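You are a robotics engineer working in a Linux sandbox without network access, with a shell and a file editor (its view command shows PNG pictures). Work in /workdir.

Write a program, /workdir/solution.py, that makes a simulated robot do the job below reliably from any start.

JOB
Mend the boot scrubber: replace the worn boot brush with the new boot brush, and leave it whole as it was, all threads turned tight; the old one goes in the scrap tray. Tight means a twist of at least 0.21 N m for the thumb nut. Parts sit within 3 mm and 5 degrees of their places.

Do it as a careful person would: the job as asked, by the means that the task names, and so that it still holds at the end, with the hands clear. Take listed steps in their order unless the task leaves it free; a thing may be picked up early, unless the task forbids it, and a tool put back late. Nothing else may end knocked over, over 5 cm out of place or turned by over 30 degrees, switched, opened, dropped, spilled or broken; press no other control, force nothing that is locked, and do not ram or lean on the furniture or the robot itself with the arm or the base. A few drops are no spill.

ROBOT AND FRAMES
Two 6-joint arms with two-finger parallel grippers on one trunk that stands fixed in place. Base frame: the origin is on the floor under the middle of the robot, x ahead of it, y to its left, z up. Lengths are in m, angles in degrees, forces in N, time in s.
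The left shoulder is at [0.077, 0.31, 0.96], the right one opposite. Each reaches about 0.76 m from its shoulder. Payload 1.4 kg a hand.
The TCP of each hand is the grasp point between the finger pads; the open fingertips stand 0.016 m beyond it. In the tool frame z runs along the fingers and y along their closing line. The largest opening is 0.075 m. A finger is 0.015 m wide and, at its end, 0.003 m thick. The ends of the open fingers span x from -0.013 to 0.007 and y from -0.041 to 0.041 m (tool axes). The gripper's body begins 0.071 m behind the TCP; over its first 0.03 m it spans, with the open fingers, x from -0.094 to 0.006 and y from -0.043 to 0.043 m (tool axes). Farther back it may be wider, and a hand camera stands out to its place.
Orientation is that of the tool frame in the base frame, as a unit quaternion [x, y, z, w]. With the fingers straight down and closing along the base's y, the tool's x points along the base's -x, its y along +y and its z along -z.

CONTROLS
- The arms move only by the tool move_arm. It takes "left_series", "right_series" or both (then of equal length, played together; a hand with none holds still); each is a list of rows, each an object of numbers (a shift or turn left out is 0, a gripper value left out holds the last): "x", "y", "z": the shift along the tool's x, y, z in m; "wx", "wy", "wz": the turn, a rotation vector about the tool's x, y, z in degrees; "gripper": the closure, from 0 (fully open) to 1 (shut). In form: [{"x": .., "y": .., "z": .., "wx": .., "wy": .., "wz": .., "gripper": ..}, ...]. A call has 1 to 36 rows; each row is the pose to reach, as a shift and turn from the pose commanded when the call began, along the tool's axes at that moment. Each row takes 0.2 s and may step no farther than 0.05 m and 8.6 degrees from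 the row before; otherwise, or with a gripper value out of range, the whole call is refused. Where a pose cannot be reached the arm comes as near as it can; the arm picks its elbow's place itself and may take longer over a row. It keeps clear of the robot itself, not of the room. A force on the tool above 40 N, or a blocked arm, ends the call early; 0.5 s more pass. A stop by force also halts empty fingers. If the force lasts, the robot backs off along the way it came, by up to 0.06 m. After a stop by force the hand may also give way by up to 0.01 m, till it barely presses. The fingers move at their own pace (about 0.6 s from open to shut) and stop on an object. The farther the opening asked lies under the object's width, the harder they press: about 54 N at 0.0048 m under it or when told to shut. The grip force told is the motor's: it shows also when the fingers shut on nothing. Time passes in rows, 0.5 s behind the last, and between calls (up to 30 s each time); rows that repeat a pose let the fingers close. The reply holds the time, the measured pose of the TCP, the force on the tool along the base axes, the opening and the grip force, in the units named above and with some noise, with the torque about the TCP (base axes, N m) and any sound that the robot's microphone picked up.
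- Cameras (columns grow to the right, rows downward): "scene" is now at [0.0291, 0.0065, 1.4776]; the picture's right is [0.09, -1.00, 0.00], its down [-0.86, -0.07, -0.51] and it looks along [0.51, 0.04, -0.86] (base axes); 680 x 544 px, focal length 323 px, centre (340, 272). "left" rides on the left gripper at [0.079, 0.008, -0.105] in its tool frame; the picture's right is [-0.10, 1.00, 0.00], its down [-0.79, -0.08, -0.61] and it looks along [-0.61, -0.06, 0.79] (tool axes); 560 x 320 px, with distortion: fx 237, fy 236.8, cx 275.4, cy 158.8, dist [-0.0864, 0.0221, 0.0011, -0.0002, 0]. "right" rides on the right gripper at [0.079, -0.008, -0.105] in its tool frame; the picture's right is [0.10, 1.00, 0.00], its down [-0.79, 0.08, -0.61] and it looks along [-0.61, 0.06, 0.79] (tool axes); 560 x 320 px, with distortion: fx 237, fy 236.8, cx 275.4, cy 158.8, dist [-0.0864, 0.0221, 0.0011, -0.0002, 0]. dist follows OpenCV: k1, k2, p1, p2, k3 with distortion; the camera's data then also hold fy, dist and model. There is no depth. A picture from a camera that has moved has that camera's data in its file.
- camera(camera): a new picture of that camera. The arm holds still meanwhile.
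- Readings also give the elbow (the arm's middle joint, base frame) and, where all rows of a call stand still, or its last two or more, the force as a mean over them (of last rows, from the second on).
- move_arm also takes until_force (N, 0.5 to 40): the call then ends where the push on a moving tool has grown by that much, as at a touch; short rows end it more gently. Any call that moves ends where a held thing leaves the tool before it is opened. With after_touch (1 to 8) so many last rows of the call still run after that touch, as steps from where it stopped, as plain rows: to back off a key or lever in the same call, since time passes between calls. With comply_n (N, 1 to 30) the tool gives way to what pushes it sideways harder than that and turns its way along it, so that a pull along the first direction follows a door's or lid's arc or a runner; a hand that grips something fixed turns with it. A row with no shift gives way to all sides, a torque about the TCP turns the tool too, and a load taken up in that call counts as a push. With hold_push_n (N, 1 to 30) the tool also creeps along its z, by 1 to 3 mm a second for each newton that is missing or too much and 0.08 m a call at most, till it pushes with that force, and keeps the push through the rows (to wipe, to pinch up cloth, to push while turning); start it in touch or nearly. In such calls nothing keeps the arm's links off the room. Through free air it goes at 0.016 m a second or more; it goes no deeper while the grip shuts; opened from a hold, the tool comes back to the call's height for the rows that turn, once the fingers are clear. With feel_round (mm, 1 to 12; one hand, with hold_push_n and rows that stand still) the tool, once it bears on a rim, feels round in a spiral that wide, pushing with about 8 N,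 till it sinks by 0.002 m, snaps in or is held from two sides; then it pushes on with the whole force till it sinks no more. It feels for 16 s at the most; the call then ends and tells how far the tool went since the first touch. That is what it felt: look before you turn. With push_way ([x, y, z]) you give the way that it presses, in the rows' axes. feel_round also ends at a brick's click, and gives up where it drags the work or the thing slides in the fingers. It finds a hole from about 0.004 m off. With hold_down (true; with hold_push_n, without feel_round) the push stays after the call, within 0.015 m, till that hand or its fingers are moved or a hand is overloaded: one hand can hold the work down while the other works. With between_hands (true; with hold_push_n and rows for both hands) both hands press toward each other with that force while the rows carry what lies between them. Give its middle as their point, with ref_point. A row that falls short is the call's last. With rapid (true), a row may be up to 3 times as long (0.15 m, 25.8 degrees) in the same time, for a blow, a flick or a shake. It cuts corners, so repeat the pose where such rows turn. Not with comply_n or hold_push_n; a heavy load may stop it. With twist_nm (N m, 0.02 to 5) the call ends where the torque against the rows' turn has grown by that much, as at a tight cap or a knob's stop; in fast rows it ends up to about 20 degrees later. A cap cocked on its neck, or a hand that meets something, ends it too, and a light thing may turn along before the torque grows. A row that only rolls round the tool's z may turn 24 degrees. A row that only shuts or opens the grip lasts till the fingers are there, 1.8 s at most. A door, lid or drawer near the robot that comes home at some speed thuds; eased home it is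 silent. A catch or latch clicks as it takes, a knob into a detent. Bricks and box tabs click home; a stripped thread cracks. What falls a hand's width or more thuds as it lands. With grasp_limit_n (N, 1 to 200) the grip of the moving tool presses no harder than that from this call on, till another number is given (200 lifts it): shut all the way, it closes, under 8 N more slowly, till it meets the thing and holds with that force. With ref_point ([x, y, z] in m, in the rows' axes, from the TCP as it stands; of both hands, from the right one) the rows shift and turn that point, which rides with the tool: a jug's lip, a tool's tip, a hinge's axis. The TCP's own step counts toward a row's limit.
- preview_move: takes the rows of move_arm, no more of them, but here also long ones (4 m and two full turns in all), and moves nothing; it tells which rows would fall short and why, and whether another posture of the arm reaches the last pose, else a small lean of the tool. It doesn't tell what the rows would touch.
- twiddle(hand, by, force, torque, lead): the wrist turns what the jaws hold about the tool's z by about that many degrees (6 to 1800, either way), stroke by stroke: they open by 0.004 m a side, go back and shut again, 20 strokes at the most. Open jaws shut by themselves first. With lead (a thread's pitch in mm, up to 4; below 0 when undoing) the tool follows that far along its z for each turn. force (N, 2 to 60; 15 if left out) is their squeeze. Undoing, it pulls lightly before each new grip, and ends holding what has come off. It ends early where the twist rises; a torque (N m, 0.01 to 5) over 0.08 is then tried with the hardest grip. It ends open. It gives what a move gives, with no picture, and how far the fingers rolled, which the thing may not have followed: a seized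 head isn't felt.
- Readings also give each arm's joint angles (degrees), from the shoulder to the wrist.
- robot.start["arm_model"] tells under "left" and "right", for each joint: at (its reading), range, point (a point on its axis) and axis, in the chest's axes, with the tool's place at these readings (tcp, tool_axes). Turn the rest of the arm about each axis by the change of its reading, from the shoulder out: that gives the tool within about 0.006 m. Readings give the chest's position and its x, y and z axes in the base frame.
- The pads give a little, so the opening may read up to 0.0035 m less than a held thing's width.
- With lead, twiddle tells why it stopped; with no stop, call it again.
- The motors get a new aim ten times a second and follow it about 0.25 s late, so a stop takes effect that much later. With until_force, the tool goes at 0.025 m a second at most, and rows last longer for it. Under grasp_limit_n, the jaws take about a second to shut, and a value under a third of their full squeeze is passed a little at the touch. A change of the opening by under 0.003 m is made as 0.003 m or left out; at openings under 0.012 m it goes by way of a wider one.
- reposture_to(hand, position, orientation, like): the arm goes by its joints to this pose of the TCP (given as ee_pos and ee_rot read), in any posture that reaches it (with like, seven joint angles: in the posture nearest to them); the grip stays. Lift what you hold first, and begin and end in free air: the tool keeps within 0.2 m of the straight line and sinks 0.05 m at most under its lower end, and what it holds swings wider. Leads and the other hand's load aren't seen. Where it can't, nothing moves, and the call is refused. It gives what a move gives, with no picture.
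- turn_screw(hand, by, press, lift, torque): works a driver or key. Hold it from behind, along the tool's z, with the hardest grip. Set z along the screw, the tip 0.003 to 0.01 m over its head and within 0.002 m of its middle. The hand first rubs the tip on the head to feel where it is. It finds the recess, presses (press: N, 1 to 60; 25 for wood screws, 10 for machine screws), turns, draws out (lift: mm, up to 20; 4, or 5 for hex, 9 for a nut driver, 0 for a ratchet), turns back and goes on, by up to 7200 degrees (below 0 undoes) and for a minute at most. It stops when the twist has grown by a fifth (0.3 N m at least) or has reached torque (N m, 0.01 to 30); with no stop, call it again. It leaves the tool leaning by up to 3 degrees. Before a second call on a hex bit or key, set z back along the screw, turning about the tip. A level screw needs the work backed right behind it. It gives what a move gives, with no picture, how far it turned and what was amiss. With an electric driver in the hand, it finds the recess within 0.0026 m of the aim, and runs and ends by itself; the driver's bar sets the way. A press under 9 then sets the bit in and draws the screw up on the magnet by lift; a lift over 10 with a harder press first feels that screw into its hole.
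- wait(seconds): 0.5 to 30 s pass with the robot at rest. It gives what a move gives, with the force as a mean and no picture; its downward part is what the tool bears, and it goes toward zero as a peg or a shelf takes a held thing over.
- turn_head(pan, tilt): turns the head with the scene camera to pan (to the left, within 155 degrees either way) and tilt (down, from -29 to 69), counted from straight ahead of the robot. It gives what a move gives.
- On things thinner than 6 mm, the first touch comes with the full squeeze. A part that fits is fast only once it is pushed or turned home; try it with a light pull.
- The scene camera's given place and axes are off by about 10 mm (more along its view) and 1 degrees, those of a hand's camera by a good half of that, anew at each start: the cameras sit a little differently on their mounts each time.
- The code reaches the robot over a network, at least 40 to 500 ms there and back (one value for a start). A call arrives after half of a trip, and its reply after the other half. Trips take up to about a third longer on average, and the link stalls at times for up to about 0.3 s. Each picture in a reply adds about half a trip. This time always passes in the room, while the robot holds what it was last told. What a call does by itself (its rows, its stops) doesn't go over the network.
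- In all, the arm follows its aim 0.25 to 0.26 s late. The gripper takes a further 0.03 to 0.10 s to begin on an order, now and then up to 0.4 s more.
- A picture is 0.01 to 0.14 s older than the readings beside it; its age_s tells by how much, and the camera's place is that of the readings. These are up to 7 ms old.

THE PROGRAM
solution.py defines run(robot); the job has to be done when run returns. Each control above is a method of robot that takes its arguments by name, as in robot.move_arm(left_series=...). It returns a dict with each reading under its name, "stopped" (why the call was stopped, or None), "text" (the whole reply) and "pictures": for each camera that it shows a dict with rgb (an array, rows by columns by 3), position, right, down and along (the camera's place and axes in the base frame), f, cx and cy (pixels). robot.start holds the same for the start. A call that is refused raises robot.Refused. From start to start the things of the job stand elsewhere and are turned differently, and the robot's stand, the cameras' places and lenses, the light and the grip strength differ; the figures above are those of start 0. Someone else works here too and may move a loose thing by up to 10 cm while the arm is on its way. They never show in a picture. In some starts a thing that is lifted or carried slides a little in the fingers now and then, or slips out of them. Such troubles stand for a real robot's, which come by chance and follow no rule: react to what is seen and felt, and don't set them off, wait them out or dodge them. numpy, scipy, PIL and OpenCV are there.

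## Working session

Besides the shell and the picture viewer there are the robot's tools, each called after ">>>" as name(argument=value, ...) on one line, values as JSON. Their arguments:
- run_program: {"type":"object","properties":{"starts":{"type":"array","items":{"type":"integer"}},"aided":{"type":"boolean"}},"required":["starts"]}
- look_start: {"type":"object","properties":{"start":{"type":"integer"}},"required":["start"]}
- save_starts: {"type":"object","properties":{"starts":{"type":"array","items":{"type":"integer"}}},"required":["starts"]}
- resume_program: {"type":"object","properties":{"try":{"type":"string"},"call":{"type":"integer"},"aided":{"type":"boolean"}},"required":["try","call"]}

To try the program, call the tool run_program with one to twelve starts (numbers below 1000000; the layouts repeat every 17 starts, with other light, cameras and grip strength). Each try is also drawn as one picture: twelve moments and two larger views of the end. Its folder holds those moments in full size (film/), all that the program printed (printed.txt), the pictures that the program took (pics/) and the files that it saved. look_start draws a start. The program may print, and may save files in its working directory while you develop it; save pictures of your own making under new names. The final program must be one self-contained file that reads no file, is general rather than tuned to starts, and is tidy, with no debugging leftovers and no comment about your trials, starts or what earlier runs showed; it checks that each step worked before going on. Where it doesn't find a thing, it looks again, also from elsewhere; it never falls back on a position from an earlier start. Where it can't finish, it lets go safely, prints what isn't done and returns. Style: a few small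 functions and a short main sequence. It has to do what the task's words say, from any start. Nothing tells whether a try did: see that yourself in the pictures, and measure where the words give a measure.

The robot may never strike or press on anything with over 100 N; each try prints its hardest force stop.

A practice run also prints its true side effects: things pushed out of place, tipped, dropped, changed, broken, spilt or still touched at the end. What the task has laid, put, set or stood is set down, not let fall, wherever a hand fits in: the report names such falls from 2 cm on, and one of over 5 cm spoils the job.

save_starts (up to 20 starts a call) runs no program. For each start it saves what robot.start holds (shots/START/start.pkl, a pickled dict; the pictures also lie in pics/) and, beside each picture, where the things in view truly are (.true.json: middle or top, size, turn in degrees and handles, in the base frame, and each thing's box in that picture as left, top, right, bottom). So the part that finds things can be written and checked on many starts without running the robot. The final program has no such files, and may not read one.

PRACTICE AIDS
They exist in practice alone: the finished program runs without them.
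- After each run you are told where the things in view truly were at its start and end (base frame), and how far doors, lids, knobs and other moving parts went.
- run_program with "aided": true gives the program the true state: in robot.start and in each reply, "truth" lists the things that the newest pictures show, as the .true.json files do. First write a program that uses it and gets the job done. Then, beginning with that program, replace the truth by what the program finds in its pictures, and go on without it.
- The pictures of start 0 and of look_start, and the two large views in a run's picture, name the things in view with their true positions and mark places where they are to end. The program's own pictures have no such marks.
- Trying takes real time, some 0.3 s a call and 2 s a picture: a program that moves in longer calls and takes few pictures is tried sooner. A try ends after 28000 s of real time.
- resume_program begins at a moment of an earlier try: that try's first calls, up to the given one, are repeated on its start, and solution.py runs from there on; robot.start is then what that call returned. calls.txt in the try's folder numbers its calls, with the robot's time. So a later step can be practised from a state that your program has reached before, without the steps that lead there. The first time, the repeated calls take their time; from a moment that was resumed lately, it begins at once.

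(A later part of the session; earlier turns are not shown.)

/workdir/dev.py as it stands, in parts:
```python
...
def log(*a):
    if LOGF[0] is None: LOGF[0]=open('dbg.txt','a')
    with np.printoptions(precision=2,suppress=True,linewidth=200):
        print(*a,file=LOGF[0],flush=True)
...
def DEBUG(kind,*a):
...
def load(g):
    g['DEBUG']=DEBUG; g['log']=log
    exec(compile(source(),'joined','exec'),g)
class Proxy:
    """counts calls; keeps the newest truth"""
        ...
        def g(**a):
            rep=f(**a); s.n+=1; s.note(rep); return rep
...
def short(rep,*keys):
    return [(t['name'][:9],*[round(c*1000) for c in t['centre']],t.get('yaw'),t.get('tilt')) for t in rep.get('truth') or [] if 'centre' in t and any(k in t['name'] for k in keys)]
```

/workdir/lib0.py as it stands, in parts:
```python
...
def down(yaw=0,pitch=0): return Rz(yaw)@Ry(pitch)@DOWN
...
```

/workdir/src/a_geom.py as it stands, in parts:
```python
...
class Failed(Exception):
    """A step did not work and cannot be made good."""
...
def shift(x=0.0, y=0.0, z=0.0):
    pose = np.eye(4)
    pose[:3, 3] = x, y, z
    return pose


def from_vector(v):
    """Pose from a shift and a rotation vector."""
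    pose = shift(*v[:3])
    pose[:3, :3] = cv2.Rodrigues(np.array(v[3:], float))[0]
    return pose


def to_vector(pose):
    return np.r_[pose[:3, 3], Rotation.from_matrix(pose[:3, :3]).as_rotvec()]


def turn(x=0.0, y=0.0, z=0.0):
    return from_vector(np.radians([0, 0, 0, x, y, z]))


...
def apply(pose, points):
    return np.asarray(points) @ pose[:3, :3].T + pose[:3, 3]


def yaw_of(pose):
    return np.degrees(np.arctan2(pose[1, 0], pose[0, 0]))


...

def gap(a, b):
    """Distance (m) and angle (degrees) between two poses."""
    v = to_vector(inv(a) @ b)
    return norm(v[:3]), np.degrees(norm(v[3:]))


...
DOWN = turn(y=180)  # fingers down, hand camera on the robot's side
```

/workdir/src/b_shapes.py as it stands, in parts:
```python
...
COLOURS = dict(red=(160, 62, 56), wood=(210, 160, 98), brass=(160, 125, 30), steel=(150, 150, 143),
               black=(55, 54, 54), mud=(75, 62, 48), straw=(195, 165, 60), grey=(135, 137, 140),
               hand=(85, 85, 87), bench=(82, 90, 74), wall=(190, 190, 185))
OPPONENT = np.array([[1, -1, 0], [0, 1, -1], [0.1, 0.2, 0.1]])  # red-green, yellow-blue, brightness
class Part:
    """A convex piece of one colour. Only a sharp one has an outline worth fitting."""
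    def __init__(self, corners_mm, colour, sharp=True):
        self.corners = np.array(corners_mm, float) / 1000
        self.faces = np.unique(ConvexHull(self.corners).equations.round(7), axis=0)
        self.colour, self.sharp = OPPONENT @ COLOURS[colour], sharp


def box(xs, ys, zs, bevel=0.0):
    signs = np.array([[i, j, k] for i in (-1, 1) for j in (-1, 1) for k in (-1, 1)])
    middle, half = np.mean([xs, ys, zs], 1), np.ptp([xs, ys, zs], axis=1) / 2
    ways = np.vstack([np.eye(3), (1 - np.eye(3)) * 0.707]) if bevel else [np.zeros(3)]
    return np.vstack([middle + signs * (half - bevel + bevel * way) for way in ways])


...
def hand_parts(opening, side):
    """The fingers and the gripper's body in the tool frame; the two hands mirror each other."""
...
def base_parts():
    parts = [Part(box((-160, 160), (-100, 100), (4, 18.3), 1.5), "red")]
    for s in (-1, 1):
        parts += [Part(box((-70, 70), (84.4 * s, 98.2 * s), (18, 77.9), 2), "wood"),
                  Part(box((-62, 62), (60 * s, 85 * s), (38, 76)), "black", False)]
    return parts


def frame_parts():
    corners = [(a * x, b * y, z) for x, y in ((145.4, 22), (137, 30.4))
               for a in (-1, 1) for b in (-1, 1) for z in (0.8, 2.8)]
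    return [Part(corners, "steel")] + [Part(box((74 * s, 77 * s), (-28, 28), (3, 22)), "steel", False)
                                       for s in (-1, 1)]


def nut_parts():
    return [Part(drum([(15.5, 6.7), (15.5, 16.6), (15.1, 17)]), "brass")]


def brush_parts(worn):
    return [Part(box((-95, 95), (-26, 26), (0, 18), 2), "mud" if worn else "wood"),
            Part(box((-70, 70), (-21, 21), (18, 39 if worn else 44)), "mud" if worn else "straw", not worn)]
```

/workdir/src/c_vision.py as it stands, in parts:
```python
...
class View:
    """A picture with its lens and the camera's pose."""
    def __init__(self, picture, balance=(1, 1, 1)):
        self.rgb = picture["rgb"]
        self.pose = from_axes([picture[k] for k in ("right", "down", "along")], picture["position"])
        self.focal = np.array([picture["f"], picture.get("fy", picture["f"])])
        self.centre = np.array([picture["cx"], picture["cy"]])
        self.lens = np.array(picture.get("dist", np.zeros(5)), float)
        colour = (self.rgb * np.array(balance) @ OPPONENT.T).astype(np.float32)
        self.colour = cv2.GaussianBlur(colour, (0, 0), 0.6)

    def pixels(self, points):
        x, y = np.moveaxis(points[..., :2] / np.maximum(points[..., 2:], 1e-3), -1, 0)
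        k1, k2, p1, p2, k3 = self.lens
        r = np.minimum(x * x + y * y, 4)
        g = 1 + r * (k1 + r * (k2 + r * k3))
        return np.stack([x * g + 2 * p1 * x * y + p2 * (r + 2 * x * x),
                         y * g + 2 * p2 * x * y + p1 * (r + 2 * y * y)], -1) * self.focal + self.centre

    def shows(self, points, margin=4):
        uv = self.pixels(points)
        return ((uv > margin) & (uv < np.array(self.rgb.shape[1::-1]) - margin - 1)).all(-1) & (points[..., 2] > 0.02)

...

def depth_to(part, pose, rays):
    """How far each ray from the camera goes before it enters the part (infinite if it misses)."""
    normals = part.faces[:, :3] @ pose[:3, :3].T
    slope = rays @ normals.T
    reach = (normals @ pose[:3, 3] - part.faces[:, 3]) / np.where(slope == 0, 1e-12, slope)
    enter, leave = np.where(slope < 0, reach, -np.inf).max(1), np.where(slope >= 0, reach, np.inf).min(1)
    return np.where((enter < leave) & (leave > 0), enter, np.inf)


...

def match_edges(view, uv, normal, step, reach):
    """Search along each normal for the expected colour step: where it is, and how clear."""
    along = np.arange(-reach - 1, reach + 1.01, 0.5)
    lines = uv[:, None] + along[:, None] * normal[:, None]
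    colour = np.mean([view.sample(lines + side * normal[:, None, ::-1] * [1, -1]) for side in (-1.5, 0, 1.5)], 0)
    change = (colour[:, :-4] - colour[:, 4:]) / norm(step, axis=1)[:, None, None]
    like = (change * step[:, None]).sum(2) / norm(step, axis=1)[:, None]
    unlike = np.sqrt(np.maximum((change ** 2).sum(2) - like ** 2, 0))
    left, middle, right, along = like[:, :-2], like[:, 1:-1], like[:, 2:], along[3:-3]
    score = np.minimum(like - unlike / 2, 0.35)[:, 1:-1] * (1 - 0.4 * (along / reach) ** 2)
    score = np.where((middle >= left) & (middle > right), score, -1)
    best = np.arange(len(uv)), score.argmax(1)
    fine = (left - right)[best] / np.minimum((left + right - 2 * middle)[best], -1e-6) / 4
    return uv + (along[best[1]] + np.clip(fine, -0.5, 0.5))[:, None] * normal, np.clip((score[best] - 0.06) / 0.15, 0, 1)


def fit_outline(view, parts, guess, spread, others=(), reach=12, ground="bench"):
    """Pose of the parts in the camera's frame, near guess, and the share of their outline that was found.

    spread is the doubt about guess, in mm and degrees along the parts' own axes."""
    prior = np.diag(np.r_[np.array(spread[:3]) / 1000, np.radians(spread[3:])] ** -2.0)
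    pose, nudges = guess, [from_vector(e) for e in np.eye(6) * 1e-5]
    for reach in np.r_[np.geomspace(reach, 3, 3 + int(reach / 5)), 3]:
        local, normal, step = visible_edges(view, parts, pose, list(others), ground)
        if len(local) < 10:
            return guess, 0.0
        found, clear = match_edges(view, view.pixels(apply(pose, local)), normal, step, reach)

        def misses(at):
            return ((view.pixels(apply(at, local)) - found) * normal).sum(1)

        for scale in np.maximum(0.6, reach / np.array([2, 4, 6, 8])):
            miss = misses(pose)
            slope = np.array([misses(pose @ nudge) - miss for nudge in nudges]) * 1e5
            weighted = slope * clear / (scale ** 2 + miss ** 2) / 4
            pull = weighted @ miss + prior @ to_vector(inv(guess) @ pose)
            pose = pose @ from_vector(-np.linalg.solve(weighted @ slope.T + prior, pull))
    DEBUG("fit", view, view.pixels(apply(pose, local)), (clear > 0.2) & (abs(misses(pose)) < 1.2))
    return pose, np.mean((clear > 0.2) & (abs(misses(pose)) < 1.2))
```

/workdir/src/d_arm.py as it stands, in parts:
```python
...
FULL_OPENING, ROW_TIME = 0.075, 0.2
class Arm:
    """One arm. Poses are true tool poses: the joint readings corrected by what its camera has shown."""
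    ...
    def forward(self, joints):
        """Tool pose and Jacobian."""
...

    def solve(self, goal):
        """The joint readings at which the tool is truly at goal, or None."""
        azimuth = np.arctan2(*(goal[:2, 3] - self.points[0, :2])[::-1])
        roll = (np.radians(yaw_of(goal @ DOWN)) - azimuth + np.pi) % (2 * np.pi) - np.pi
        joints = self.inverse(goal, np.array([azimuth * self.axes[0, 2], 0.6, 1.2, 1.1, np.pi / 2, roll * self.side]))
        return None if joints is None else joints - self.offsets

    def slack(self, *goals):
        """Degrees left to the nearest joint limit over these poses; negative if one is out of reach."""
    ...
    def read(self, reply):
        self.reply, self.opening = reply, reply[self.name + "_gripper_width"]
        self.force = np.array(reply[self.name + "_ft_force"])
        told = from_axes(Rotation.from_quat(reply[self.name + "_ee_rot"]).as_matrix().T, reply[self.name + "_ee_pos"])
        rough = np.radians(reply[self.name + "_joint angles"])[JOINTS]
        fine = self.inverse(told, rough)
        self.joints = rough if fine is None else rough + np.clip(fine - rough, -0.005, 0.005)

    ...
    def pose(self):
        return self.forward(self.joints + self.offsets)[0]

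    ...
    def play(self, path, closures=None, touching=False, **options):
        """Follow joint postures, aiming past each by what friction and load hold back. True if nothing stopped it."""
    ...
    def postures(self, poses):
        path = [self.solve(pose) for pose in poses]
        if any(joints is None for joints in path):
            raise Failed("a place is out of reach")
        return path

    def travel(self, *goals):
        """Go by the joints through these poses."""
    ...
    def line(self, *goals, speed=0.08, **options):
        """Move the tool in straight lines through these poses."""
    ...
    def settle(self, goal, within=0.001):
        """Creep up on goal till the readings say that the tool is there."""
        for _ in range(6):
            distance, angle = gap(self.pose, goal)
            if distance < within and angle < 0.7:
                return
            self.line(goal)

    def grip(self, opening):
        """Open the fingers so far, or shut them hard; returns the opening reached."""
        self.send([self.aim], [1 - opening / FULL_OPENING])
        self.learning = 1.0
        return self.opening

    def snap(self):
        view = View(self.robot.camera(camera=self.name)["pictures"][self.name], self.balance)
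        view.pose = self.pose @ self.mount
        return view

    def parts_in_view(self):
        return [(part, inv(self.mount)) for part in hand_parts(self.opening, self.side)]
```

```bash
cd /workdir; cut -c1-330 runs/011_start10/dbg.txt | sed "s/{'twist_nm': 0.2, 'rapid': [A-Za-z]*}//; s/{'rapid': True}//" 
```

```text
  t216.3 l n 1 [364.48 221.66 855.8 ] F [-0.8  0.4 -3. ] Tz -0.03 w 31.7 g 55.6 {'grasp_limit_n': 200}
gripped 148 80.5 [(376, 219, 843, -45.0, 0)]
  t217.5 l n 2 [368.5  222.93 882.63] F [ 2.2 -0.1 -3.5] Tz 0.01 w 31.7 g 55.8 
up 150 79.8 [(381, 221, 870, -45.0, 2)]
  t218.5 l n 1 [365.06 221.19 898.62] F [-0.2  0.4 -2.8] Tz 0.0 w 31.7 g 55.7 
up 152 80.5 [(377, 219, 886, -45.0, 0)]
  t219.9 l n 3 [362.82 220.61 865.98] F [0.1 1.4 1.2] Tz 0.01 w 31.7 g 55.5 
dn 154 79.7 [(375, 219, 854, -45.0, 0)]
  t220.9 l n 1 [362.77 222.4  862.57] F [ 0.9 -0.5  0.5] Tz -0.03 w 31.7 g 55.3 
  t221.7 l n 1 [364.91 220.43 863.54] F [-4.2  0.8 -1.8] Tz 0.02 w 31.7 g 55.3 
  t222.5 l n 1 [364.88 222.06 862.68] F [ 4.  -1.5 -0.8] Tz 0.02 w 31.7 g 55.2 
  t223.3 l n 1 [363.89 221.02 865.25] F [-2.8  1.9 -2.4] Tz -0.08 w 31.7 g 55.8 
  t224.1 l n 1 [363.28 221.87 864.61] F [-3.1  0.4  0.2] Tz 0.0 w 31.7 g 55.3 
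  t224.9 l n 1 [363.81 220.8  861.65] F [-2.  -0.3 -1.8] Tz -0.03 w 31.7 g 55.9 
over 161 79.7 [(376, 219, 849, -45.0, 0)]
  t225.9 l n 1 [364.06 223.06 856.32] F [ 2.6 -1.9  0.6] Tz 0.0 w 31.7 g 55.1 
on top 163 79.9 [(375, 220, 844, -45.0, 0)]
  t243.9 l n 2 [364.45 220.56 844.31] F [-8.2  3.8  8.2] Tz -0.04 w 31.7 g 55.8 {'hold_push_n': 6, 'feel_round': 5, 'push_way': [0, 0, 1]} the left tool went since the first touch: [0.0003, 0.0002, -0.0024]
felt 165 79.0 [(375, 219, 836, -44.0, 0)]
  t248.8 l n 12 [366.57 223.15 844.62] F [-0.4 -0.8  9.1] Tz 0.09 w 31.7 g 55.3 
stroke 0 167 -97.9 [(375, 219, 835, 140.0, 0)]
  t252.2 l n 13 [368.01 212.35 837.33] F [ 3.9 -0.7  1.8] Tz -0.09 w 46.4 g 0.2 
  t253.7 l n 1 [364.77 214.7  837.14] F [ 1.1 -2.6  2.2] Tz -0.01 w 29.8 g 57.7 
  t259.3 l n 13 [369.4  229.74 838.25] F [ 0.3 -1.3 -0.7] Tz 0.16 w 29.4 g 57.9 
stroke 1 171 -97.3 [(376, 219, 834, -66.0, 0)]
  t262.7 l n 13 [371.09 227.33 841.33] F [ 4.7  0.2 -0.1] Tz -0.04 w 46.7 g 0.1 
  t263.7 l n 1 [365.47 227.9  840.97] F [-0.3 -1.4  0.9] Tz 0.01 w 30.1 g 58.4 
  t269.4 l n 13 [364.05 218.13 841.25] F [ 3.8 -2.6  0.3] Tz 0.07 w 29.4 g 58.0 
stroke 2 175 -99.5 [(376, 219, 834, 108.0, 0)]
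  t272.8 l n 13 [364.55 222.96 844.6 ] F [ 3.  -0.4  0.4] Tz -0.05 w 46.7 g 0.0 
  t273.8 l n 1 [364.75 223.06 844.35] F [ 2.2 -0.9  0.2] Tz -0.08 w 31.7 g 57.9 
  t279.0 l n 13 [365.83 220.92 843.94] F [0.4 0.6 3. ] Tz 0.07 w 31.7 g 58.1 
stroke 3 179 -98.9 [(376, 219, 833, -90.0, 0)]
  t282.4 l n 13 [364.03 216.83 845.35] F [ 4.3 -0.9  0.4] Tz -0.04 w 46.7 g 0.0 
  t283.4 l n 1 [364.33 217.21 845.34] F [ 1.2 -1.2 -1.1] Tz -0.08 w 29.8 g 57.9 
  t287.4 l n 13 [368.18 226.22 844.9 ] F [ 1.1 -1.1  3.4] Tz 0.07 w 29.4 g 57.9 
stroke 4 183 -99.1 [(376, 219, 832, 68.0, 0)]
  t290.8 l n 13 [363.85 222.37 844.75] F [ 3.9 -1.3 -0.6] Tz -0.05 w 46.7 g 0.0 
  t291.8 l n 1 [364.66 222.17 844.41] F [ 3.9 -1.4 -0.1] Tz -0.1 w 31.4 g 57.6 
  t297.2 l n 13 [366.16 223.13 843.74] F [-4.4  0.8  0.9] Tz 0.11 w 31.4 g 57.2 
stroke 5 187 -98.9 [(376, 219, 832, -130.0, 0)]
  t300.6 l n 13 [364.09 219.71 843.2 ] F [ 4.5 -2.  -0.5] Tz -0.06 w 47.4 g 0.1 
  t302.1 l n 1 [364.39 219.42 842.82] F [ 1.8 -0.4  0.5] Tz -0.07 w 31.0 g 57.7 
  t305.3 l n 13 [367.19 224.35 842.26] F [ 4.1 -0.3  2.1] Tz 0.06 w 30.4 g 54.9 
stroke 6 191 -99.0 [(376, 219, 831, 27.0, 0)]
  t308.7 l n 13 [365.48 220.94 842.9 ] F [ 3.9  0.3 -0.5] Tz -0.07 w 47.4 g 0.0 
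  t309.7 l n 1 [364.87 221.01 842.87] F [ 5.2 -1.6  0. ] Tz -0.07 w 31.4 g 57.8 
  t313.8 l n 13 [366.85 223.33 842.12] F [ 0.  -1.7  2.7] Tz 0.08 w 31.4 g 57.6 
stroke 7 195 -99.1 [(376, 219, 830, -170.0, 0)]
  t317.2 l n 13 [364.18 220.45 841.26] F [ 0.5  0.4 -0.5] Tz -0.02 w 47.4 g 0.1 
  t318.7 l n 1 [364.47 220.73 841.15] F [ 1.7 -1.2 -0.1] Tz -0.02 w 31.4 g 58.0 
  t323.4 l n 13 [366.91 223.57 840.44] F [-2.1  0.7  3.2] Tz 0.07 w 31.4 g 57.8 
stroke 8 199 -99.3 [(376, 219, 830, -11.0, 0)]
  t326.7 l n 13 [365.57 221.53 841.88] F [ 3.9 -1.   0.2] Tz -0.02 w 47.4 g 0.0 
  t327.8 l n 1 [364.87 221.52 841.62] F [2.6 0.1 0.2] Tz -0.04 w 30.4 g 57.7 
  t337.0 l n 31 [366.61 223.09 840.8 ] F [-1.6 -0.2  2.9] Tz 0.11 w 29.4 g 57.8 
stroke 9 203 -99.3 [(376, 219, 829, 156.0, 0)]
  t340.4 l n 13 [364.29 219.78 840.27] F [ 4.1 -1.7  0. ] Tz -0.06 w 46.7 g 0.1 
  t341.4 l n 1 [364.58 220.45 840.16] F [ 2.1 -0.6 -0.8] Tz -0.07 w 31.7 g 57.5 
  t352.4 l n 31 [366.44 223.43 839.25] F [-2.4 -0.6  1.1] Tz 0.16 w 31.7 g 57.6 
stroke 10 207 -98.6 [(376, 219, 828, -42.0, 0)]
  t355.8 l n 13 [364.88 220.37 839.43] F [ 3.9 -0.5 -0.3] Tz -0.02 w 46.7 g 0.0 
  t357.3 l n 1 [364.57 220.93 839.05] F [ 1.7 -1.1  0.4] Tz -0.01 w 30.4 g 58.1 
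  t358.9 l n 31 [363.8  219.39 839.14] F [2.6 1.2 1. ] Tz 0.01 w 30.1 g 57.7  stopped in row 4 (left hand): the torque grew by the amount asked; the commanded pose is now the measured one
stroke 11 211 80.9 [(376, 219, 828, -64.0, 0)]
  t359.9 l n 1 [363.6  219.25 839.25] F [ 5.6 -0.6  0.2] Tz 0.19 w 30.1 g 57.9 
tight 78.9 213 80.2 [(376, 219, 828, -65.0, 0)]
  t360.9 l n 1 [363.03 219.41 838.64] F [-3.8  1.3  0.9] Tz 0.23 w 30.1 g 58.3 
tight 76.4 215 78.2 [(376, 219, 828, -67.0, 0)]
  t361.9 l n 1 [362.98 219.51 838.62] F [-2.   0.4 -0.2] Tz 0.19 w 30.1 g 58.0 
tight 73.4 217 75.1 [(376, 219, 828, -70.0, 0)]
  t362.8 l n 1 [362.75 219.55 838.71] F [-3.9  1.2  0.1] Tz 0.17 w 29.8 g 57.9 
tight 69.9 219 71.6 [(376, 219, 828, -74.0, 0)]
  t363.8 l n 1 [362.73 219.34 838.93] F [-1.5  0.3  0.7] Tz 0.22 w 29.8 g 57.8 
tight 65.9 221 67.9 [(376, 219, 828, -78.0, 0)]
  t364.8 l n 1 [362.43 219.99 838.71] F [-3.3  1.3 -0.3] Tz 0.27 w 29.8 g 58.0 
tight 61.4 223 63.2 [(376, 219, 828, -83.0, 0)]
  t365.8 l n 1 [362.25 220.24 838.78] F [-4.   2.1  0.2] Tz 0.25 w 29.8 g 58.4 
tight 56.4 225 58.5 [(376, 219, 828, -87.0, 0)]
  t366.7 l n 1 [362.   220.31 838.88] F [-5.1  1.8 -0.6] Tz 0.31 w 29.8 g 58.0 
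tight 50.9 227 53.2 [(376, 219, 828, -93.0, 0)]
  t367.7 l n 1 [362.45 220.49 838.87] F [-4.2  0.8 -0.4] Tz 0.44 w 29.8 g 58.1 
tight 44.9 229 47.9 [(376, 219, 828, -98.0, 0)]
  t368.7 l n 1 [361.91 220.68 838.99] F [-4.9  1.2  0. ] Tz 0.6 w 29.8 g 57.9 
tight 38.4 231 42.4 [(376, 219, 828, -104.0, 0)]
  t369.7 l n 1 [361.82 220.76 838.99] F [-4.   1.9  0.3] Tz 0.81 w 29.8 g 57.6 
tight 31.4 233 36.5 [(376, 219, 828, -110.0, 0)]
  t370.6 l n 1 [362.41 220.83 838.86] F [-3.   0.5  2.5] Tz 1.05 w 29.8 g 58.0 
tight 23.9 235 30.4 [(376, 219, 828, -115.0, 0)]
  t371.6 l n 1 [362.33 221.02 838.97] F [-2.4  0.5  3.5] Tz 1.23 w 30.1 g 58.0 
tight 15.9 237 23.8 [(376, 219, 828, -121.0, 0)]
  t372.8 l n 2 [360.47 221.47 838.95] F [-4.9  1.5 -0.1] Tz 1.06 w 31.4 g 57.7 
tight 7.4 239 14.4 [(376, 219, 828, -122.0, 0)]
```

```bash
cd /workdir; grep -ci "crack\|sound\|click" runs/011_start10/dbg.txt; cat > /tmp/a.py <<'E'
import sys; sys.path.insert(0,'/workdir')
import pickle,numpy as np,dev,json,glob
dev.load(globals())
def truth(s):
    T={}
    for f in glob.glob(f'shots/{s}/pics/*.true.json'):
        for t in json.load(open(f))['things']: T.setdefault(t['name'],t)
    return T
def minlean(arm,M,z,up,yaws):
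    for lean in range(0,61,5):
        for y in yaws:
          for sg in (1,-1):
            G=M@shift(z=z)@turn(z=y)@turn(y=-lean*sg)@DOWN
            if arm.slack(G,shift(z=up)@G)>2: return '%3d/%4d'%(lean*sg,y)
    return '   ---  '
def window(arm,p):
    az=np.degrees(np.arctan2(*(p[:2]-arm.points[0,:2])[::-1])); out=[]
    for lean in (0,10,20,30):
        ok=[arm.slack(shift(*p)@turn(z=az+a)@turn(y=-lean)@DOWN,shift(*p)@shift(z=.035)@turn(z=az+a)@turn(y=-lean)@DOWN)>2 for a in range(-110,111,10)]
        out.append(max(len(x) for x in ''.join('1' if o else '0' for o in ok).split('0'))*10-10)
    return out
for s in range(17):
    class R: start=pickle.load(open(f'shots/{s}/start.pkl','rb'))
    A=[Arm(R,h) for h in('left','right')]; T=truth(s)
    b=T['scrubber base']; B=shift(*b['centre'][:2],.78)@turn(z=b['yaw'])
    n=T['new boot brush']; Nw=shift(*n['centre'][:2],.78)@turn(z=n['yaw'])
    t=T.get('scrap tray'); 
    print(s,b['centre'][:2],b['yaw'],'| centre',[minlean(a,B,.045,.07,(0,180)) for a in A],'R+40',minlean(A[1],B@shift(.04),.045,.07,(0,180)),'new',minlean(A[0],Nw,.025,.09,(0,180)),n['centre'][:2],n['yaw'],'tray',t and t['centre'][:2])
    print('      nuts: left nut L',window(A[0],apply(B,[-.125,0,.06])),' right nut R',window(A[1],apply(B,[.125,0,.06])),'L',window(A[0],apply(B,[.125,0,.06])))
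E
python3 /tmp/a.py
```

```text
0
0 [0.438, -0.03] -102.0 | centre ['  0/ 180', '  5/ 180'] R+40   0/ 180 new   0/   0 [0.424, 0.309] -112.0 tray [0.442, -0.294]
      nuts: left nut L [220, 220, 220, 200]  right nut R [220, 220, 220, 200] L [-10, -10, -10, 80]
1 [0.304, 0.086] -95.0 | centre ['  0/   0', '  0/ 180'] R+40   0/ 180 new   0/   0 [0.388, 0.396] 9.0 tray [0.353, -0.177]
      nuts: left nut L [220, 220, 220, 200]  right nut R [220, 220, 220, 200] L [220, 220, 220, 200]
2 [0.399, 0.114] -91.0 | centre ['  0/   0', ' 20/ 180'] R+40  15/ 180 new   0/   0 [0.426, 0.403] 35.0 tray [0.37, -0.197]
      nuts: left nut L [220, 220, 220, 200]  right nut R [220, 220, 220, 200] L [220, 220, 220, 200]
3 [0.452, 0.017] -87.0 | centre ['  5/   0', ' 15/ 180'] R+40  -5/   0 new   0/   0 [0.511, 0.273] 10.0 tray [0.432, -0.292]
      nuts: left nut L [220, 220, 220, 200]  right nut R [220, 220, 220, 200] L [-10, -10, -10, 80]
4 [0.506, 0.064] -100.0 | centre ['  0/ 180', ' 35/ 180'] R+40  25/ 180 new  15/   0 [0.563, 0.328] -22.0 tray [0.474, -0.292]
      nuts: left nut L [50, 220, 200, 180]  right nut R [40, 220, 200, 180] L [-10, -10, -10, 100]
5 [0.428, 0.099] -100.0 | centre ['  0/   0', ' 25/ 180'] R+40  15/ 180 new   0/   0 [0.454, 0.406] 123.0 tray [0.457, -0.183]
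      nuts: left nut L [220, 220, 220, 200]  right nut R [220, 220, 220, 200] L [60, 220, 200, 180]
6 [0.396, 0.043] -97.0 | centre ['  0/   0', '  5/ 180'] R+40   0/ 180 new   0/ 180 [0.345, 0.279] -168.0 tray [0.387, -0.246]
      nuts: left nut L [220, 220, 220, 200]  right nut R [220, 220, 220, 200] L [20, 220, 180, 160]
7 [0.452, 0.057] -84.0 | centre ['  0/   0', ' 25/ 180'] R+40 -10/   0 new   0/   0 [0.506, 0.345] 76.0 tray [0.415, -0.213]
      nuts: left nut L [220, 220, 220, 200]  right nut R [80, 220, 220, 200] L [-10, -10, 60, 120]
8 [0.513, 0.036] -96.0 | centre [' -5/ 180', ' 35/ 180'] R+40  25/ 180 new   0/   0 [0.467, 0.331] -40.0 tray [0.475, -0.252]
      nuts: left nut L [40, 220, 200, 180]  right nut R [40, 220, 200, 180] L [-10, -10, -10, 40]
9 [0.423, -0.039] -99.0 | centre [' 10/   0', '  0/ 180'] R+40   0/ 180 new   0/   0 [0.487, 0.305] 71.0 tray [0.44, -0.295]
      nuts: left nut L [220, 220, 220, 200]  right nut R [220, 220, 220, 200] L [-10, -10, -10, 80]
10 [0.368, 0.094] -93.0 | centre ['  0/   0', ' 10/ 180'] R+40   5/ 180 new   0/   0 [0.36, 0.354] 12.0 tray [0.365, -0.188]
      nuts: left nut L [220, 220, 220, 200]  right nut R [220, 220, 220, 200] L [220, 220, 220, 200]
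11 [0.43, -0.014] -86.0 | centre [' 10/   0', '  0/ 180'] R+40   0/   0 new   0/   0 [0.472, 0.306] 108.0 tray [0.424, -0.345]
      nuts: left nut L [220, 220, 220, 200]  right nut R [220, 220, 220, 200] L [-10, -10, -10, 60]
12 [0.438, 0.026] -99.0 | centre ['  0/   0', ' 10/ 180'] R+40   5/ 180 new   0/   0 [0.456, 0.346] 14.0 tray [0.425, -0.279]
      nuts: left nut L [220, 220, 220, 200]  right nut R [220, 220, 220, 200] L [-10, -10, 100, 140]
13 [0.511, 0.021] -82.0 | centre [' 20/   0', '-20/   0'] R+40 -15/   0 new   0/ 180 [0.498, 0.281] -161.0 tray [0.462, -0.251]
      nuts: left nut L [220, 220, 220, 200]  right nut R [10, 140, 160, 160] L [-10, -10, -10, -10]
14 [0.333, -0.05] -77.0 | centre ['  0/   0', '  0/   0'] R+40   0/   0 new   0/   0 [0.357, 0.219] -3.0 tray [0.363, -0.329]
      nuts: left nut L [220, 220, 220, 200]  right nut R [220, 220, 220, 200] L [-10, -10, -10, 100]
15 [0.532, 0.142] -104.0 | centre ['  0/ 180', ' 50/ 180'] R+40  45/ 180 new   5/ 180 [0.519, 0.381] 168.0 tray [0.526, -0.2]
      nuts: left nut L [20, 180, 160, 160]  right nut R [-10, -10, 60, 120] L [-10, -10, 140, 140]
16 [0.39, -0.082] -104.0 | centre [' 15/   0', '  0/ 180'] R+40   0/ 180 new   0/ 180 [0.395, 0.171] -162.0 tray [0.368, -0.345]
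      nuts: left nut L [220, 220, 220, 200]  right nut R [220, 220, 220, 200] L [-10, -10, -10, 60]
```

```bash
cd /workdir; python3 - <<'E'
s=open('src/b_shapes.py').read()
s=s.replace('''        self.colour, self.sharp = OPPONENT @ COLOURS[colour], sharp
''','''        self.colour, self.sharp = OPPONENT @ COLOURS[colour], sharp

    def at(self, pose):
        moved = copy(self)
        moved.corners, moved.faces = apply(pose, self.corners), self.faces @ inv(pose)
        return moved
''')
open('src/b_shapes.py','w').write(s)
s=open('src/a_geom.py').read()
s="from copy import copy\n\n"+s
s=s.replace('''def gap(a, b):''','''def level(pose):
    return shift(*pose[:3, 3]) @ turn(z=yaw_of(pose))


def gap(a, b):''')
open('src/a_geom.py','w').write(s)
s=open('src/c_vision.py').read()
a=s.index("def depth_to"); b=s.index("def match_edges")
s=s[:a]+'''def depth_to(part, rays):
    """How far each ray from the origin goes before it enters the part (infinite if it misses)."""
    slope = rays @ part.faces[:, :3].T
    reach = -part.faces[:, 3] / np.where(slope == 0, 1e-12, slope)
    enter, leave = np.where(slope < 0, reach, -np.inf).max(1), np.where(slope >= 0, reach, np.inf).min(1)
    return np.where((enter < leave) & (leave > 0), enter, np.inf)


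def outline(part, step):
    """Points on the part's outline as seen from the origin, step radians apart, with outward normals."""
    points, towards = part.corners, -part.faces[np.argmax(part.faces[:, 3]), :3]
    if not part.sharp or (points @ towards).min() <= 0:
        return np.zeros((0, 6))
    flat = points @ np.linalg.svd([towards])[2][1:].T / (points @ towards)[:, None]
    start = points[cv2.convexHull((flat * 1000).astype(np.float32), returnPoints=False)[:, 0]]
    end = np.roll(start, -1, axis=0)
    normals = np.cross(start, end)
    length = norm(normals, axis=1) / norm(start, axis=1) / norm(end, axis=1)
    ends = np.cumsum(length)
    at = np.arange(step / 2, ends[-1], step)
    k = np.searchsorted(ends, at)
    t = ((ends[k] - at) / length[k])[:, None]
    normals = normals[k] / norm(normals[k], axis=1, keepdims=True)
    return np.c_[start[k] * t + end[k] * (1 - t), -normals * np.sign(normals @ points.mean(0))[:, None]]


def visible_edges(view, parts, others, ground):
    """Outline points that nothing hides, their normals in the picture and the colour step expected there."""
    pixel, scene = 1 / view.focal[0], parts + others
    rims = [outline(part, 3 * pixel) for part in parts]
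    owner, rims = np.repeat(np.arange(len(parts)), [len(r) for r in rims]), np.vstack(rims)
    seen = view.shows(rims[:, :3])
    points, outward, owner = rims[seen, :3], rims[seen, 3:], owner[seen]
    rays = points / norm(points, axis=1, keepdims=True)
    inside, outside = (np.array([depth_to(part, rays + s * 1.5 * pixel * outward) for part in scene]) for s in (-1, 1))
    colours = np.array([part.colour for part in scene])
    behind = np.where(np.isfinite(outside.min(0))[:, None], colours[outside.argmin(0)], OPPONENT @ COLOURS[ground])
    step = colours[owner] - behind
    keep = ((inside.argmin(0) == owner) & np.isfinite(inside.min(0))
            & (outside.min(0) > norm(points, axis=1) - 0.004) & (norm(step, axis=1) > 20))
    uv = view.pixels(points)
    normal = (view.pixels(points + 1e-4 * np.cross(outward, rays)) - uv)[:, ::-1] * [1, -1]
    normal *= np.sign(((view.pixels(points + 1e-4 * outward) - uv) * normal).sum(1, keepdims=True))
    return points[keep], normal[keep] / norm(normal[keep], axis=1, keepdims=True), step[keep]


'''+s[b:]
s=s.replace('''        local, normal, step = visible_edges(view, parts, pose, list(others), ground)
        if len(local) < 10:
            return guess, 0.0
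        found, clear = match_edges(view, view.pixels(apply(pose, local)), normal, step, reach)
''','''        points, normal, step = visible_edges(view, [part.at(pose) for part in parts], list(others), ground)
        if len(points) < 10:
            return guess, 0.0
        found, clear = match_edges(view, view.pixels(points), normal, step, reach)
        local = apply(inv(pose), points)
''')
open('src/c_vision.py','w').write(s)
s=open('src/d_arm.py').read()
s=s.replace("return [(part, inv(self.mount)) for part in hand_parts(self.opening, self.side)]","return [part.at(inv(self.mount)) for part in hand_parts(self.opening, self.side)]")
s=s.replace('''self.force = np.array(reply[self.name + "_ft_force"])''','''self.force, self.twist = np.array(reply[self.name + "_ft_force"]), reply[self.name + "_ft_torque"][2]''')
s=s.replace('''    def solve(self, goal):
        """The joint readings at which the tool is truly at goal, or None."""
        azimuth = np.arctan2(*(goal[:2, 3] - self.points[0, :2])[::-1])
''','''    def bearing(self, pose):
        return np.degrees(np.arctan2(*(pose[:2, 3] - self.points[0, :2])[::-1]))

    def solve(self, goal):
        """The joint readings at which the tool is truly at goal, or None."""
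        azimuth = np.radians(self.bearing(goal))
''')
open('src/d_arm.py','w').write(s)
E
cat > src/e_world.py <<'E'
# ---------------------------------------------------------------- what is known of the bench

BENCH = 0.78
BRUSH_SEAT, FRAME_SEAT, NUT_SEAT, STUD_TOP, PLATE_TOP = 0.019, 0.037, 0.040, 0.057, 0.0183
STUD_SPAN, PITCH, THREAD_LENGTH = 0.125, 0.00125, 0.0075


class Thing:
    """Something on the bench. Its own origin is the middle of its foot."""

    def __init__(self, name, parts, width=0.0):
        self.name, self.parts, self.width, self.pose = name, parts, width, None


class World:
    def __init__(self, robot):
        self.robot = robot
        self.left, self.right = self.arms = Arm(robot, "left"), Arm(robot, "right")
        self.base, self.frame = Thing("scrubber", base_parts()), Thing("frame", frame_parts(), 0.06)
        self.worn, self.new = (Thing(age + " brush", brush_parts(age == "worn"), 0.052) for age in ("worn", "new"))
        self.nuts = [Thing(side + " nut", nut_parts(), 0.031) for side in ("left", "right")]
        self.tray = Thing("scrap tray", tray_parts())
        self.things = [self.base, self.frame, self.worn, self.new, self.tray] + self.nuts
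        self.seats = {self.frame: shift(z=FRAME_SEAT), self.worn: shift(z=BRUSH_SEAT), self.new: shift(z=BRUSH_SEAT),
                      self.nuts[0]: shift(-STUD_SPAN, 0, NUT_SEAT), self.nuts[1]: shift(STUD_SPAN, 0, NUT_SEAT)}
        self.scrubber = [self.base, self.frame, self.worn] + self.nuts  # the base and what rests on it

    def fit(self, view, group, spread, reach=12, need=0.45):
        """Correct the place of a group of things, as one body, from a picture. False if it isn't seen there."""
        anchor, camera = group[0].pose, inv(view.pose)
        parts = [part.at(inv(anchor) @ thing.pose) for thing in group for part in thing.parts]
        others = [part.at(camera @ thing.pose) for thing in self.things
                  if thing not in group and thing.pose is not None for part in thing.parts]
        seen, share = fit_outline(view, parts, camera @ anchor, spread, others + view.hand, reach)
        DEBUG("look", [t.name for t in group][:1], round(share, 2), to_vector(inv(anchor) @ view.pose @ seen) * ([1000] * 3 + [57.3] * 3))
        if share >= need:
            for thing in group:
                thing.pose = view.pose @ seen @ inv(anchor) @ thing.pose
        return share >= need


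E
python3 - <<'E'
s=open('/workdir/src/d_arm.py').read()
a=s.index("    def snap(self")
s=s[:a]+'''    def snap(self):
        view = View(self.robot.camera(camera=self.name)["pictures"][self.name], self.balance)
        view.pose = self.pose @ self.mount
        view.hand = [part.at(inv(self.mount)) for part in hand_parts(self.opening, self.side)]
        return view


'''
open('/workdir/src/d_arm.py','w').write(s)
s=open('/workdir/src/b_shapes.py').read()
s=s.rstrip('\n')+'''


def tray_parts():
    return ([Part(box((-65, 65), (-120, 120), (0, 4)), "grey")]
            + [Part(box((62 * s, 65 * s), (-120, 120), (0, 30)), "grey") for s in (-1, 1)]
            + [Part(box((-65, 65), (117 * s, 120 * s), (0, 30)), "grey") for s in (-1, 1)])


'''
open('/workdir/src/b_shapes.py','w').write(s)
s=open('/workdir/src/c_vision.py').read()
s=s.replace('''        self.rgb = picture["rgb"]
''','''        self.rgb, self.hand = picture["rgb"], []
''')
open('/workdir/src/c_vision.py','w').write(s)
E
cat > src/g_calibrate.py <<'E'
# ---------------------------------------------------------------- getting to know the arms

def home(arm):
    return shift(0.27, 0.3 * arm.side, 1.0) @ DOWN


def raised(arm):
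    """Out of the head camera's way, with the fingers in front of the wall."""
    return shift(0.40, 0.3 * arm.side, 1.15) @ turn(y=-80) @ DOWN


def hand_at(place, yaw, lean=0.0):
    """Tool pose over a place: turned to yaw, then leaning about the fingers' closing line, camera side down."""
    return shift(*place[:3, 3]) @ turn(z=yaw) @ turn(y=-lean) @ DOWN


def find_camera_mount(arm):
    """Where the hand camera truly sits, from how it sees its own fingers."""
    arm.line(shift(z=max(0.0, 1.0 - arm.pose[2, 3])) @ arm.pose, speed=0.15)
    arm.travel(home(arm), raised(arm))
    for opening, reach in ((FULL_OPENING, 24), (0.02, 6), (FULL_OPENING, 6)):
        arm.grip(opening)
        seen, share = fit_outline(arm.snap(), hand_parts(arm.opening, arm.side), inv(arm.mount),
                                  (5, 5, 5, 0.5, 0.5, 0.5), reach=reach, ground="wall")
        DEBUG("mount", share, to_vector(inv(arm.mount) @ inv(seen)) * 1000)
        arm.mount = inv(seen)


def find_joint_offsets(world, arm):
    """What the joint readings are off by, from how the scrubber looks from several postures."""
    first, sightings = level(world.base.pose), []
    arm.travel(home(arm))
    for u, v, z, lean, roll in ((.08, -.06, .16, 15, 0), (.16, -.02, .14, 15, -50), (.04, -.02, .14, 5, 45),
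                                (.10, -.03, .14, 35, 25), (.125, 0, .11, 10, -25)):
        place = world.base.pose @ shift(-u * arm.side, v, z)
        poses = [hand_at(place, arm.bearing(place) + roll * arm.side, more) for more in range(lean, 50, 5)]
        poses = [pose for pose in poses if arm.slack(pose) > 3]
        if not poses:
            continue
        arm.travel(poses[0])
        if not world.fit(arm.snap(), world.scrubber, (20, 20, 20, 6, 6, 6), 16 if sightings else 30):
            continue
        sightings.append((arm.joints, inv(arm.pose) @ world.base.pose))

        def misses(x):
            base = first @ from_vector(x[6:])
            return np.r_[np.ravel([to_vector(inv(arm.forward(joints + x[:6])[0] @ seen) @ base) / ([.001] * 3 + [.004] * 3)
                                   for joints, seen in sightings]), x[:6] / 0.03, x[6:] / [.01, .01, .002, .001, .001, .03]]

        best = least_squares(misses, np.zeros(12), loss="soft_l1")
        arm.offsets, change = best.x[:6], first @ from_vector(best.x[6:]) @ inv(world.base.pose)
        for thing in world.scrubber:
            thing.pose = change @ thing.pose
        DEBUG("cal", np.degrees(arm.offsets), best.x[6:] * 1000, np.abs(best.fun[:-12]).max())
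    if len(sightings) < 3:
        raise Failed(f"the {arm.name} hand's camera does not find the scrubber")


E
cat > src/h_nuts.py <<'E'
# ---------------------------------------------------------------- the thumb nuts

PAD = shift(z=0.009)  # the spot on the finger pads that takes hold
NUT_HOLD, NUT_OPENING = shift(z=0.012), 0.048
TIGHT = 0.65  # N m as read; the joints' friction makes up to 0.25 of it


def on_nut(nut, yaw, lean, rise=0.0):
    return shift(z=rise) @ hand_at(nut.pose @ NUT_HOLD, yaw, lean) @ inv(PAD)


def plan_strokes(arm, nut):
    """The least lean that leaves a wide stroke about the nut, and that stroke's yaws, anticlockwise."""
    best = 0, []
    for lean in range(0, 31, 5):
        run = []
        for yaw in arm.bearing(nut.pose) + np.arange(-100, 101, 100 / 6):
            run = run + [yaw] if arm.slack(on_nut(nut, yaw, lean), on_nut(nut, yaw, lean, 0.03)) > 3 else []
            if len(run) > len(best[1]):
                best = lean, run
        if len(best[1]) > 10:
            break
    if len(best[1]) < 4:
        raise Failed(f"the {nut.name} is out of reach")
    return best


def holds(arm, thing):
    return abs(arm.opening - thing.width) < 0.004


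def take_hold_of_nut(world, arm, nut, yaw, lean):
    """With the fingers open round the nut: centre them by sight and shut them."""
    world.fit(arm.snap(), [nut], (2, 2, 0.7, 0.1, 0.1, 0.1), 8)
    arm.settle(on_nut(nut, yaw, lean), 0.002)
    arm.grip(0)
    if not holds(arm, nut):
        raise Failed(f"the fingers missed the {nut.name}")


def swing_back(arm, nut, yaws, lean):
    arm.grip(NUT_OPENING)
    arm.play(arm.postures([on_nut(nut, yaw, lean) for yaw in yaws]), rapid=True)


def unscrew(world, arm, nut):
    """Turn the nut off its stud, pulling lightly, and lift it clear."""
    lean, yaws = plan_strokes(arm, nut)
    DEBUG("strokes", lean, yaws[0] - arm.bearing(nut.pose), yaws[-1] - arm.bearing(nut.pose))
    arm.grip(NUT_OPENING)
    arm.travel(on_nut(nut, yaws[0], lean, 0.03))
    world.fit(arm.snap(), world.scrubber, (4, 4, 2, 0.3, 0.3, 1))
    arm.line(on_nut(nut, yaws[0], lean))
    for _ in range(int(4000 / (yaws[-1] - yaws[0]))):
        take_hold_of_nut(world, arm, nut, yaws[0], lean)
        held = arm.pose
        nut.pose = shift(z=PITCH * (yaws[-1] - yaws[0]) / 360) @ nut.pose
        arm.play(arm.postures([on_nut(nut, yaw, lean, 0.006) for yaw in yaws[1:]]), touching=True, rapid=True)
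        DEBUG("rise", (arm.pose[2, 3] - held[2, 3]) * 1000)
        if arm.pose[2, 3] - held[2, 3] > 0.004:
            arm.line(on_nut(nut, yaws[-1], lean, 0.012), touching=True)
            if arm.pose[2, 3] - held[2, 3] > 0.008:
                arm.line(on_nut(nut, yaws[-1], lean, 0.022))
                return lean
        swing_back(arm, nut, yaws[::-1], lean)
    raise Failed(f"the {nut.name} does not come off")


E
cat >> dev.py <<'E'
def save(world,tag):
    st={'n':world.robot.n,'arms':[{k:v for k,v in a.__dict__.items() if k not in('robot','reply')} for a in world.arms],
        'poses':[t.pose for t in world.things],'scrubber':[world.things.index(t) for t in world.scrubber],'extra':{k:v for k,v in world.__dict__.items() if isinstance(v,(np.ndarray,float,int))}}
    pickle.dump(st,open('state_%s.pkl'%tag,'wb')); log('== saved',tag,'call',world.robot.n)
def restore(g,robot,start,path):
    st=pickle.load(open(path,'rb'))
    class R: pass
    R.start=pickle.load(open('/workdir/shots/%d/start.pkl'%start,'rb'))
    w=g['World'](R); w.robot=Proxy(robot,st['n'])
    for a,d in zip(w.arms,st['arms']): a.__dict__.update(d); a.robot=w.robot
    for t,p in zip(w.things,st['poses']): t.pose=p
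    w.scrubber=[w.things[i] for i in st['scrubber']]; w.__dict__.update(st['extra'])
    return w
def from_truth(g,w):
    T=w.robot.truth; sh,tu=g['shift'],g['turn']
    P=lambda k: sh(*T[k]['centre'][:2],.78)@tu(z=T[k]['yaw'])
    w.base.pose=P('scrubber base'); w.new.pose=P('new boot brush'); w.tray.pose=P('scrap tray')
    for t in w.scrubber[1:]: t.pose=w.base.pose@w.seats[t]
E
cat > solution.py <<'E'
import sys; sys.path.insert(0,'/workdir')
import dev,pickle; dev.load(globals())
def run(robot):
    robot=dev.Proxy(robot); w=World(robot)
    for a in w.arms: find_camera_mount(a)
    r=robot.camera(camera='scene'); dev.from_truth(globals(),w)
    for arm,nut in zip(w.arms,w.nuts):
        find_joint_offsets(w,arm)
        lean=unscrew(w,arm,nut)
        nut.pose=level(arm.pose@PAD@DOWN)@inv(NUT_HOLD)
        yaw=-0.+yaw_of(w.base.pose)+90
        arm.play(arm.postures([on_nut(nut,y,lean) for y in np.linspace(yaw_of(arm.pose@DOWN),yaw,9)]),rapid=True)
        nut.pose=level(w.base.pose@shift(-.125*arm.side,-.068,PLATE_TOP))
        arm.line(on_nut(nut,yaw,lean,.05),on_nut(nut,yaw,lean,.008)); arm.snap(); arm.line(on_nut(nut,yaw,lean,-.004),touching=True,speed=.03)
        arm.grip(NUT_OPENING); arm.line(on_nut(nut,yaw,lean,.06)); arm.snap(); log(dev.short(robot.last,'nut','base'))
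        w.scrubber.remove(nut)
        try: log(robot.preview_move(**{arm.name+'_series':[dict(x=.2),dict(x=.25,y=.25*arm.side*-1),dict(wz=170)]}))
        except robot.Refused as e: log('refused',e)
        arm.travel(home(arm)); dev.save(w,arm.name)
E
python3 -c "
import dev; g={}; dev.load(g)"
```

```text
(no output)
```

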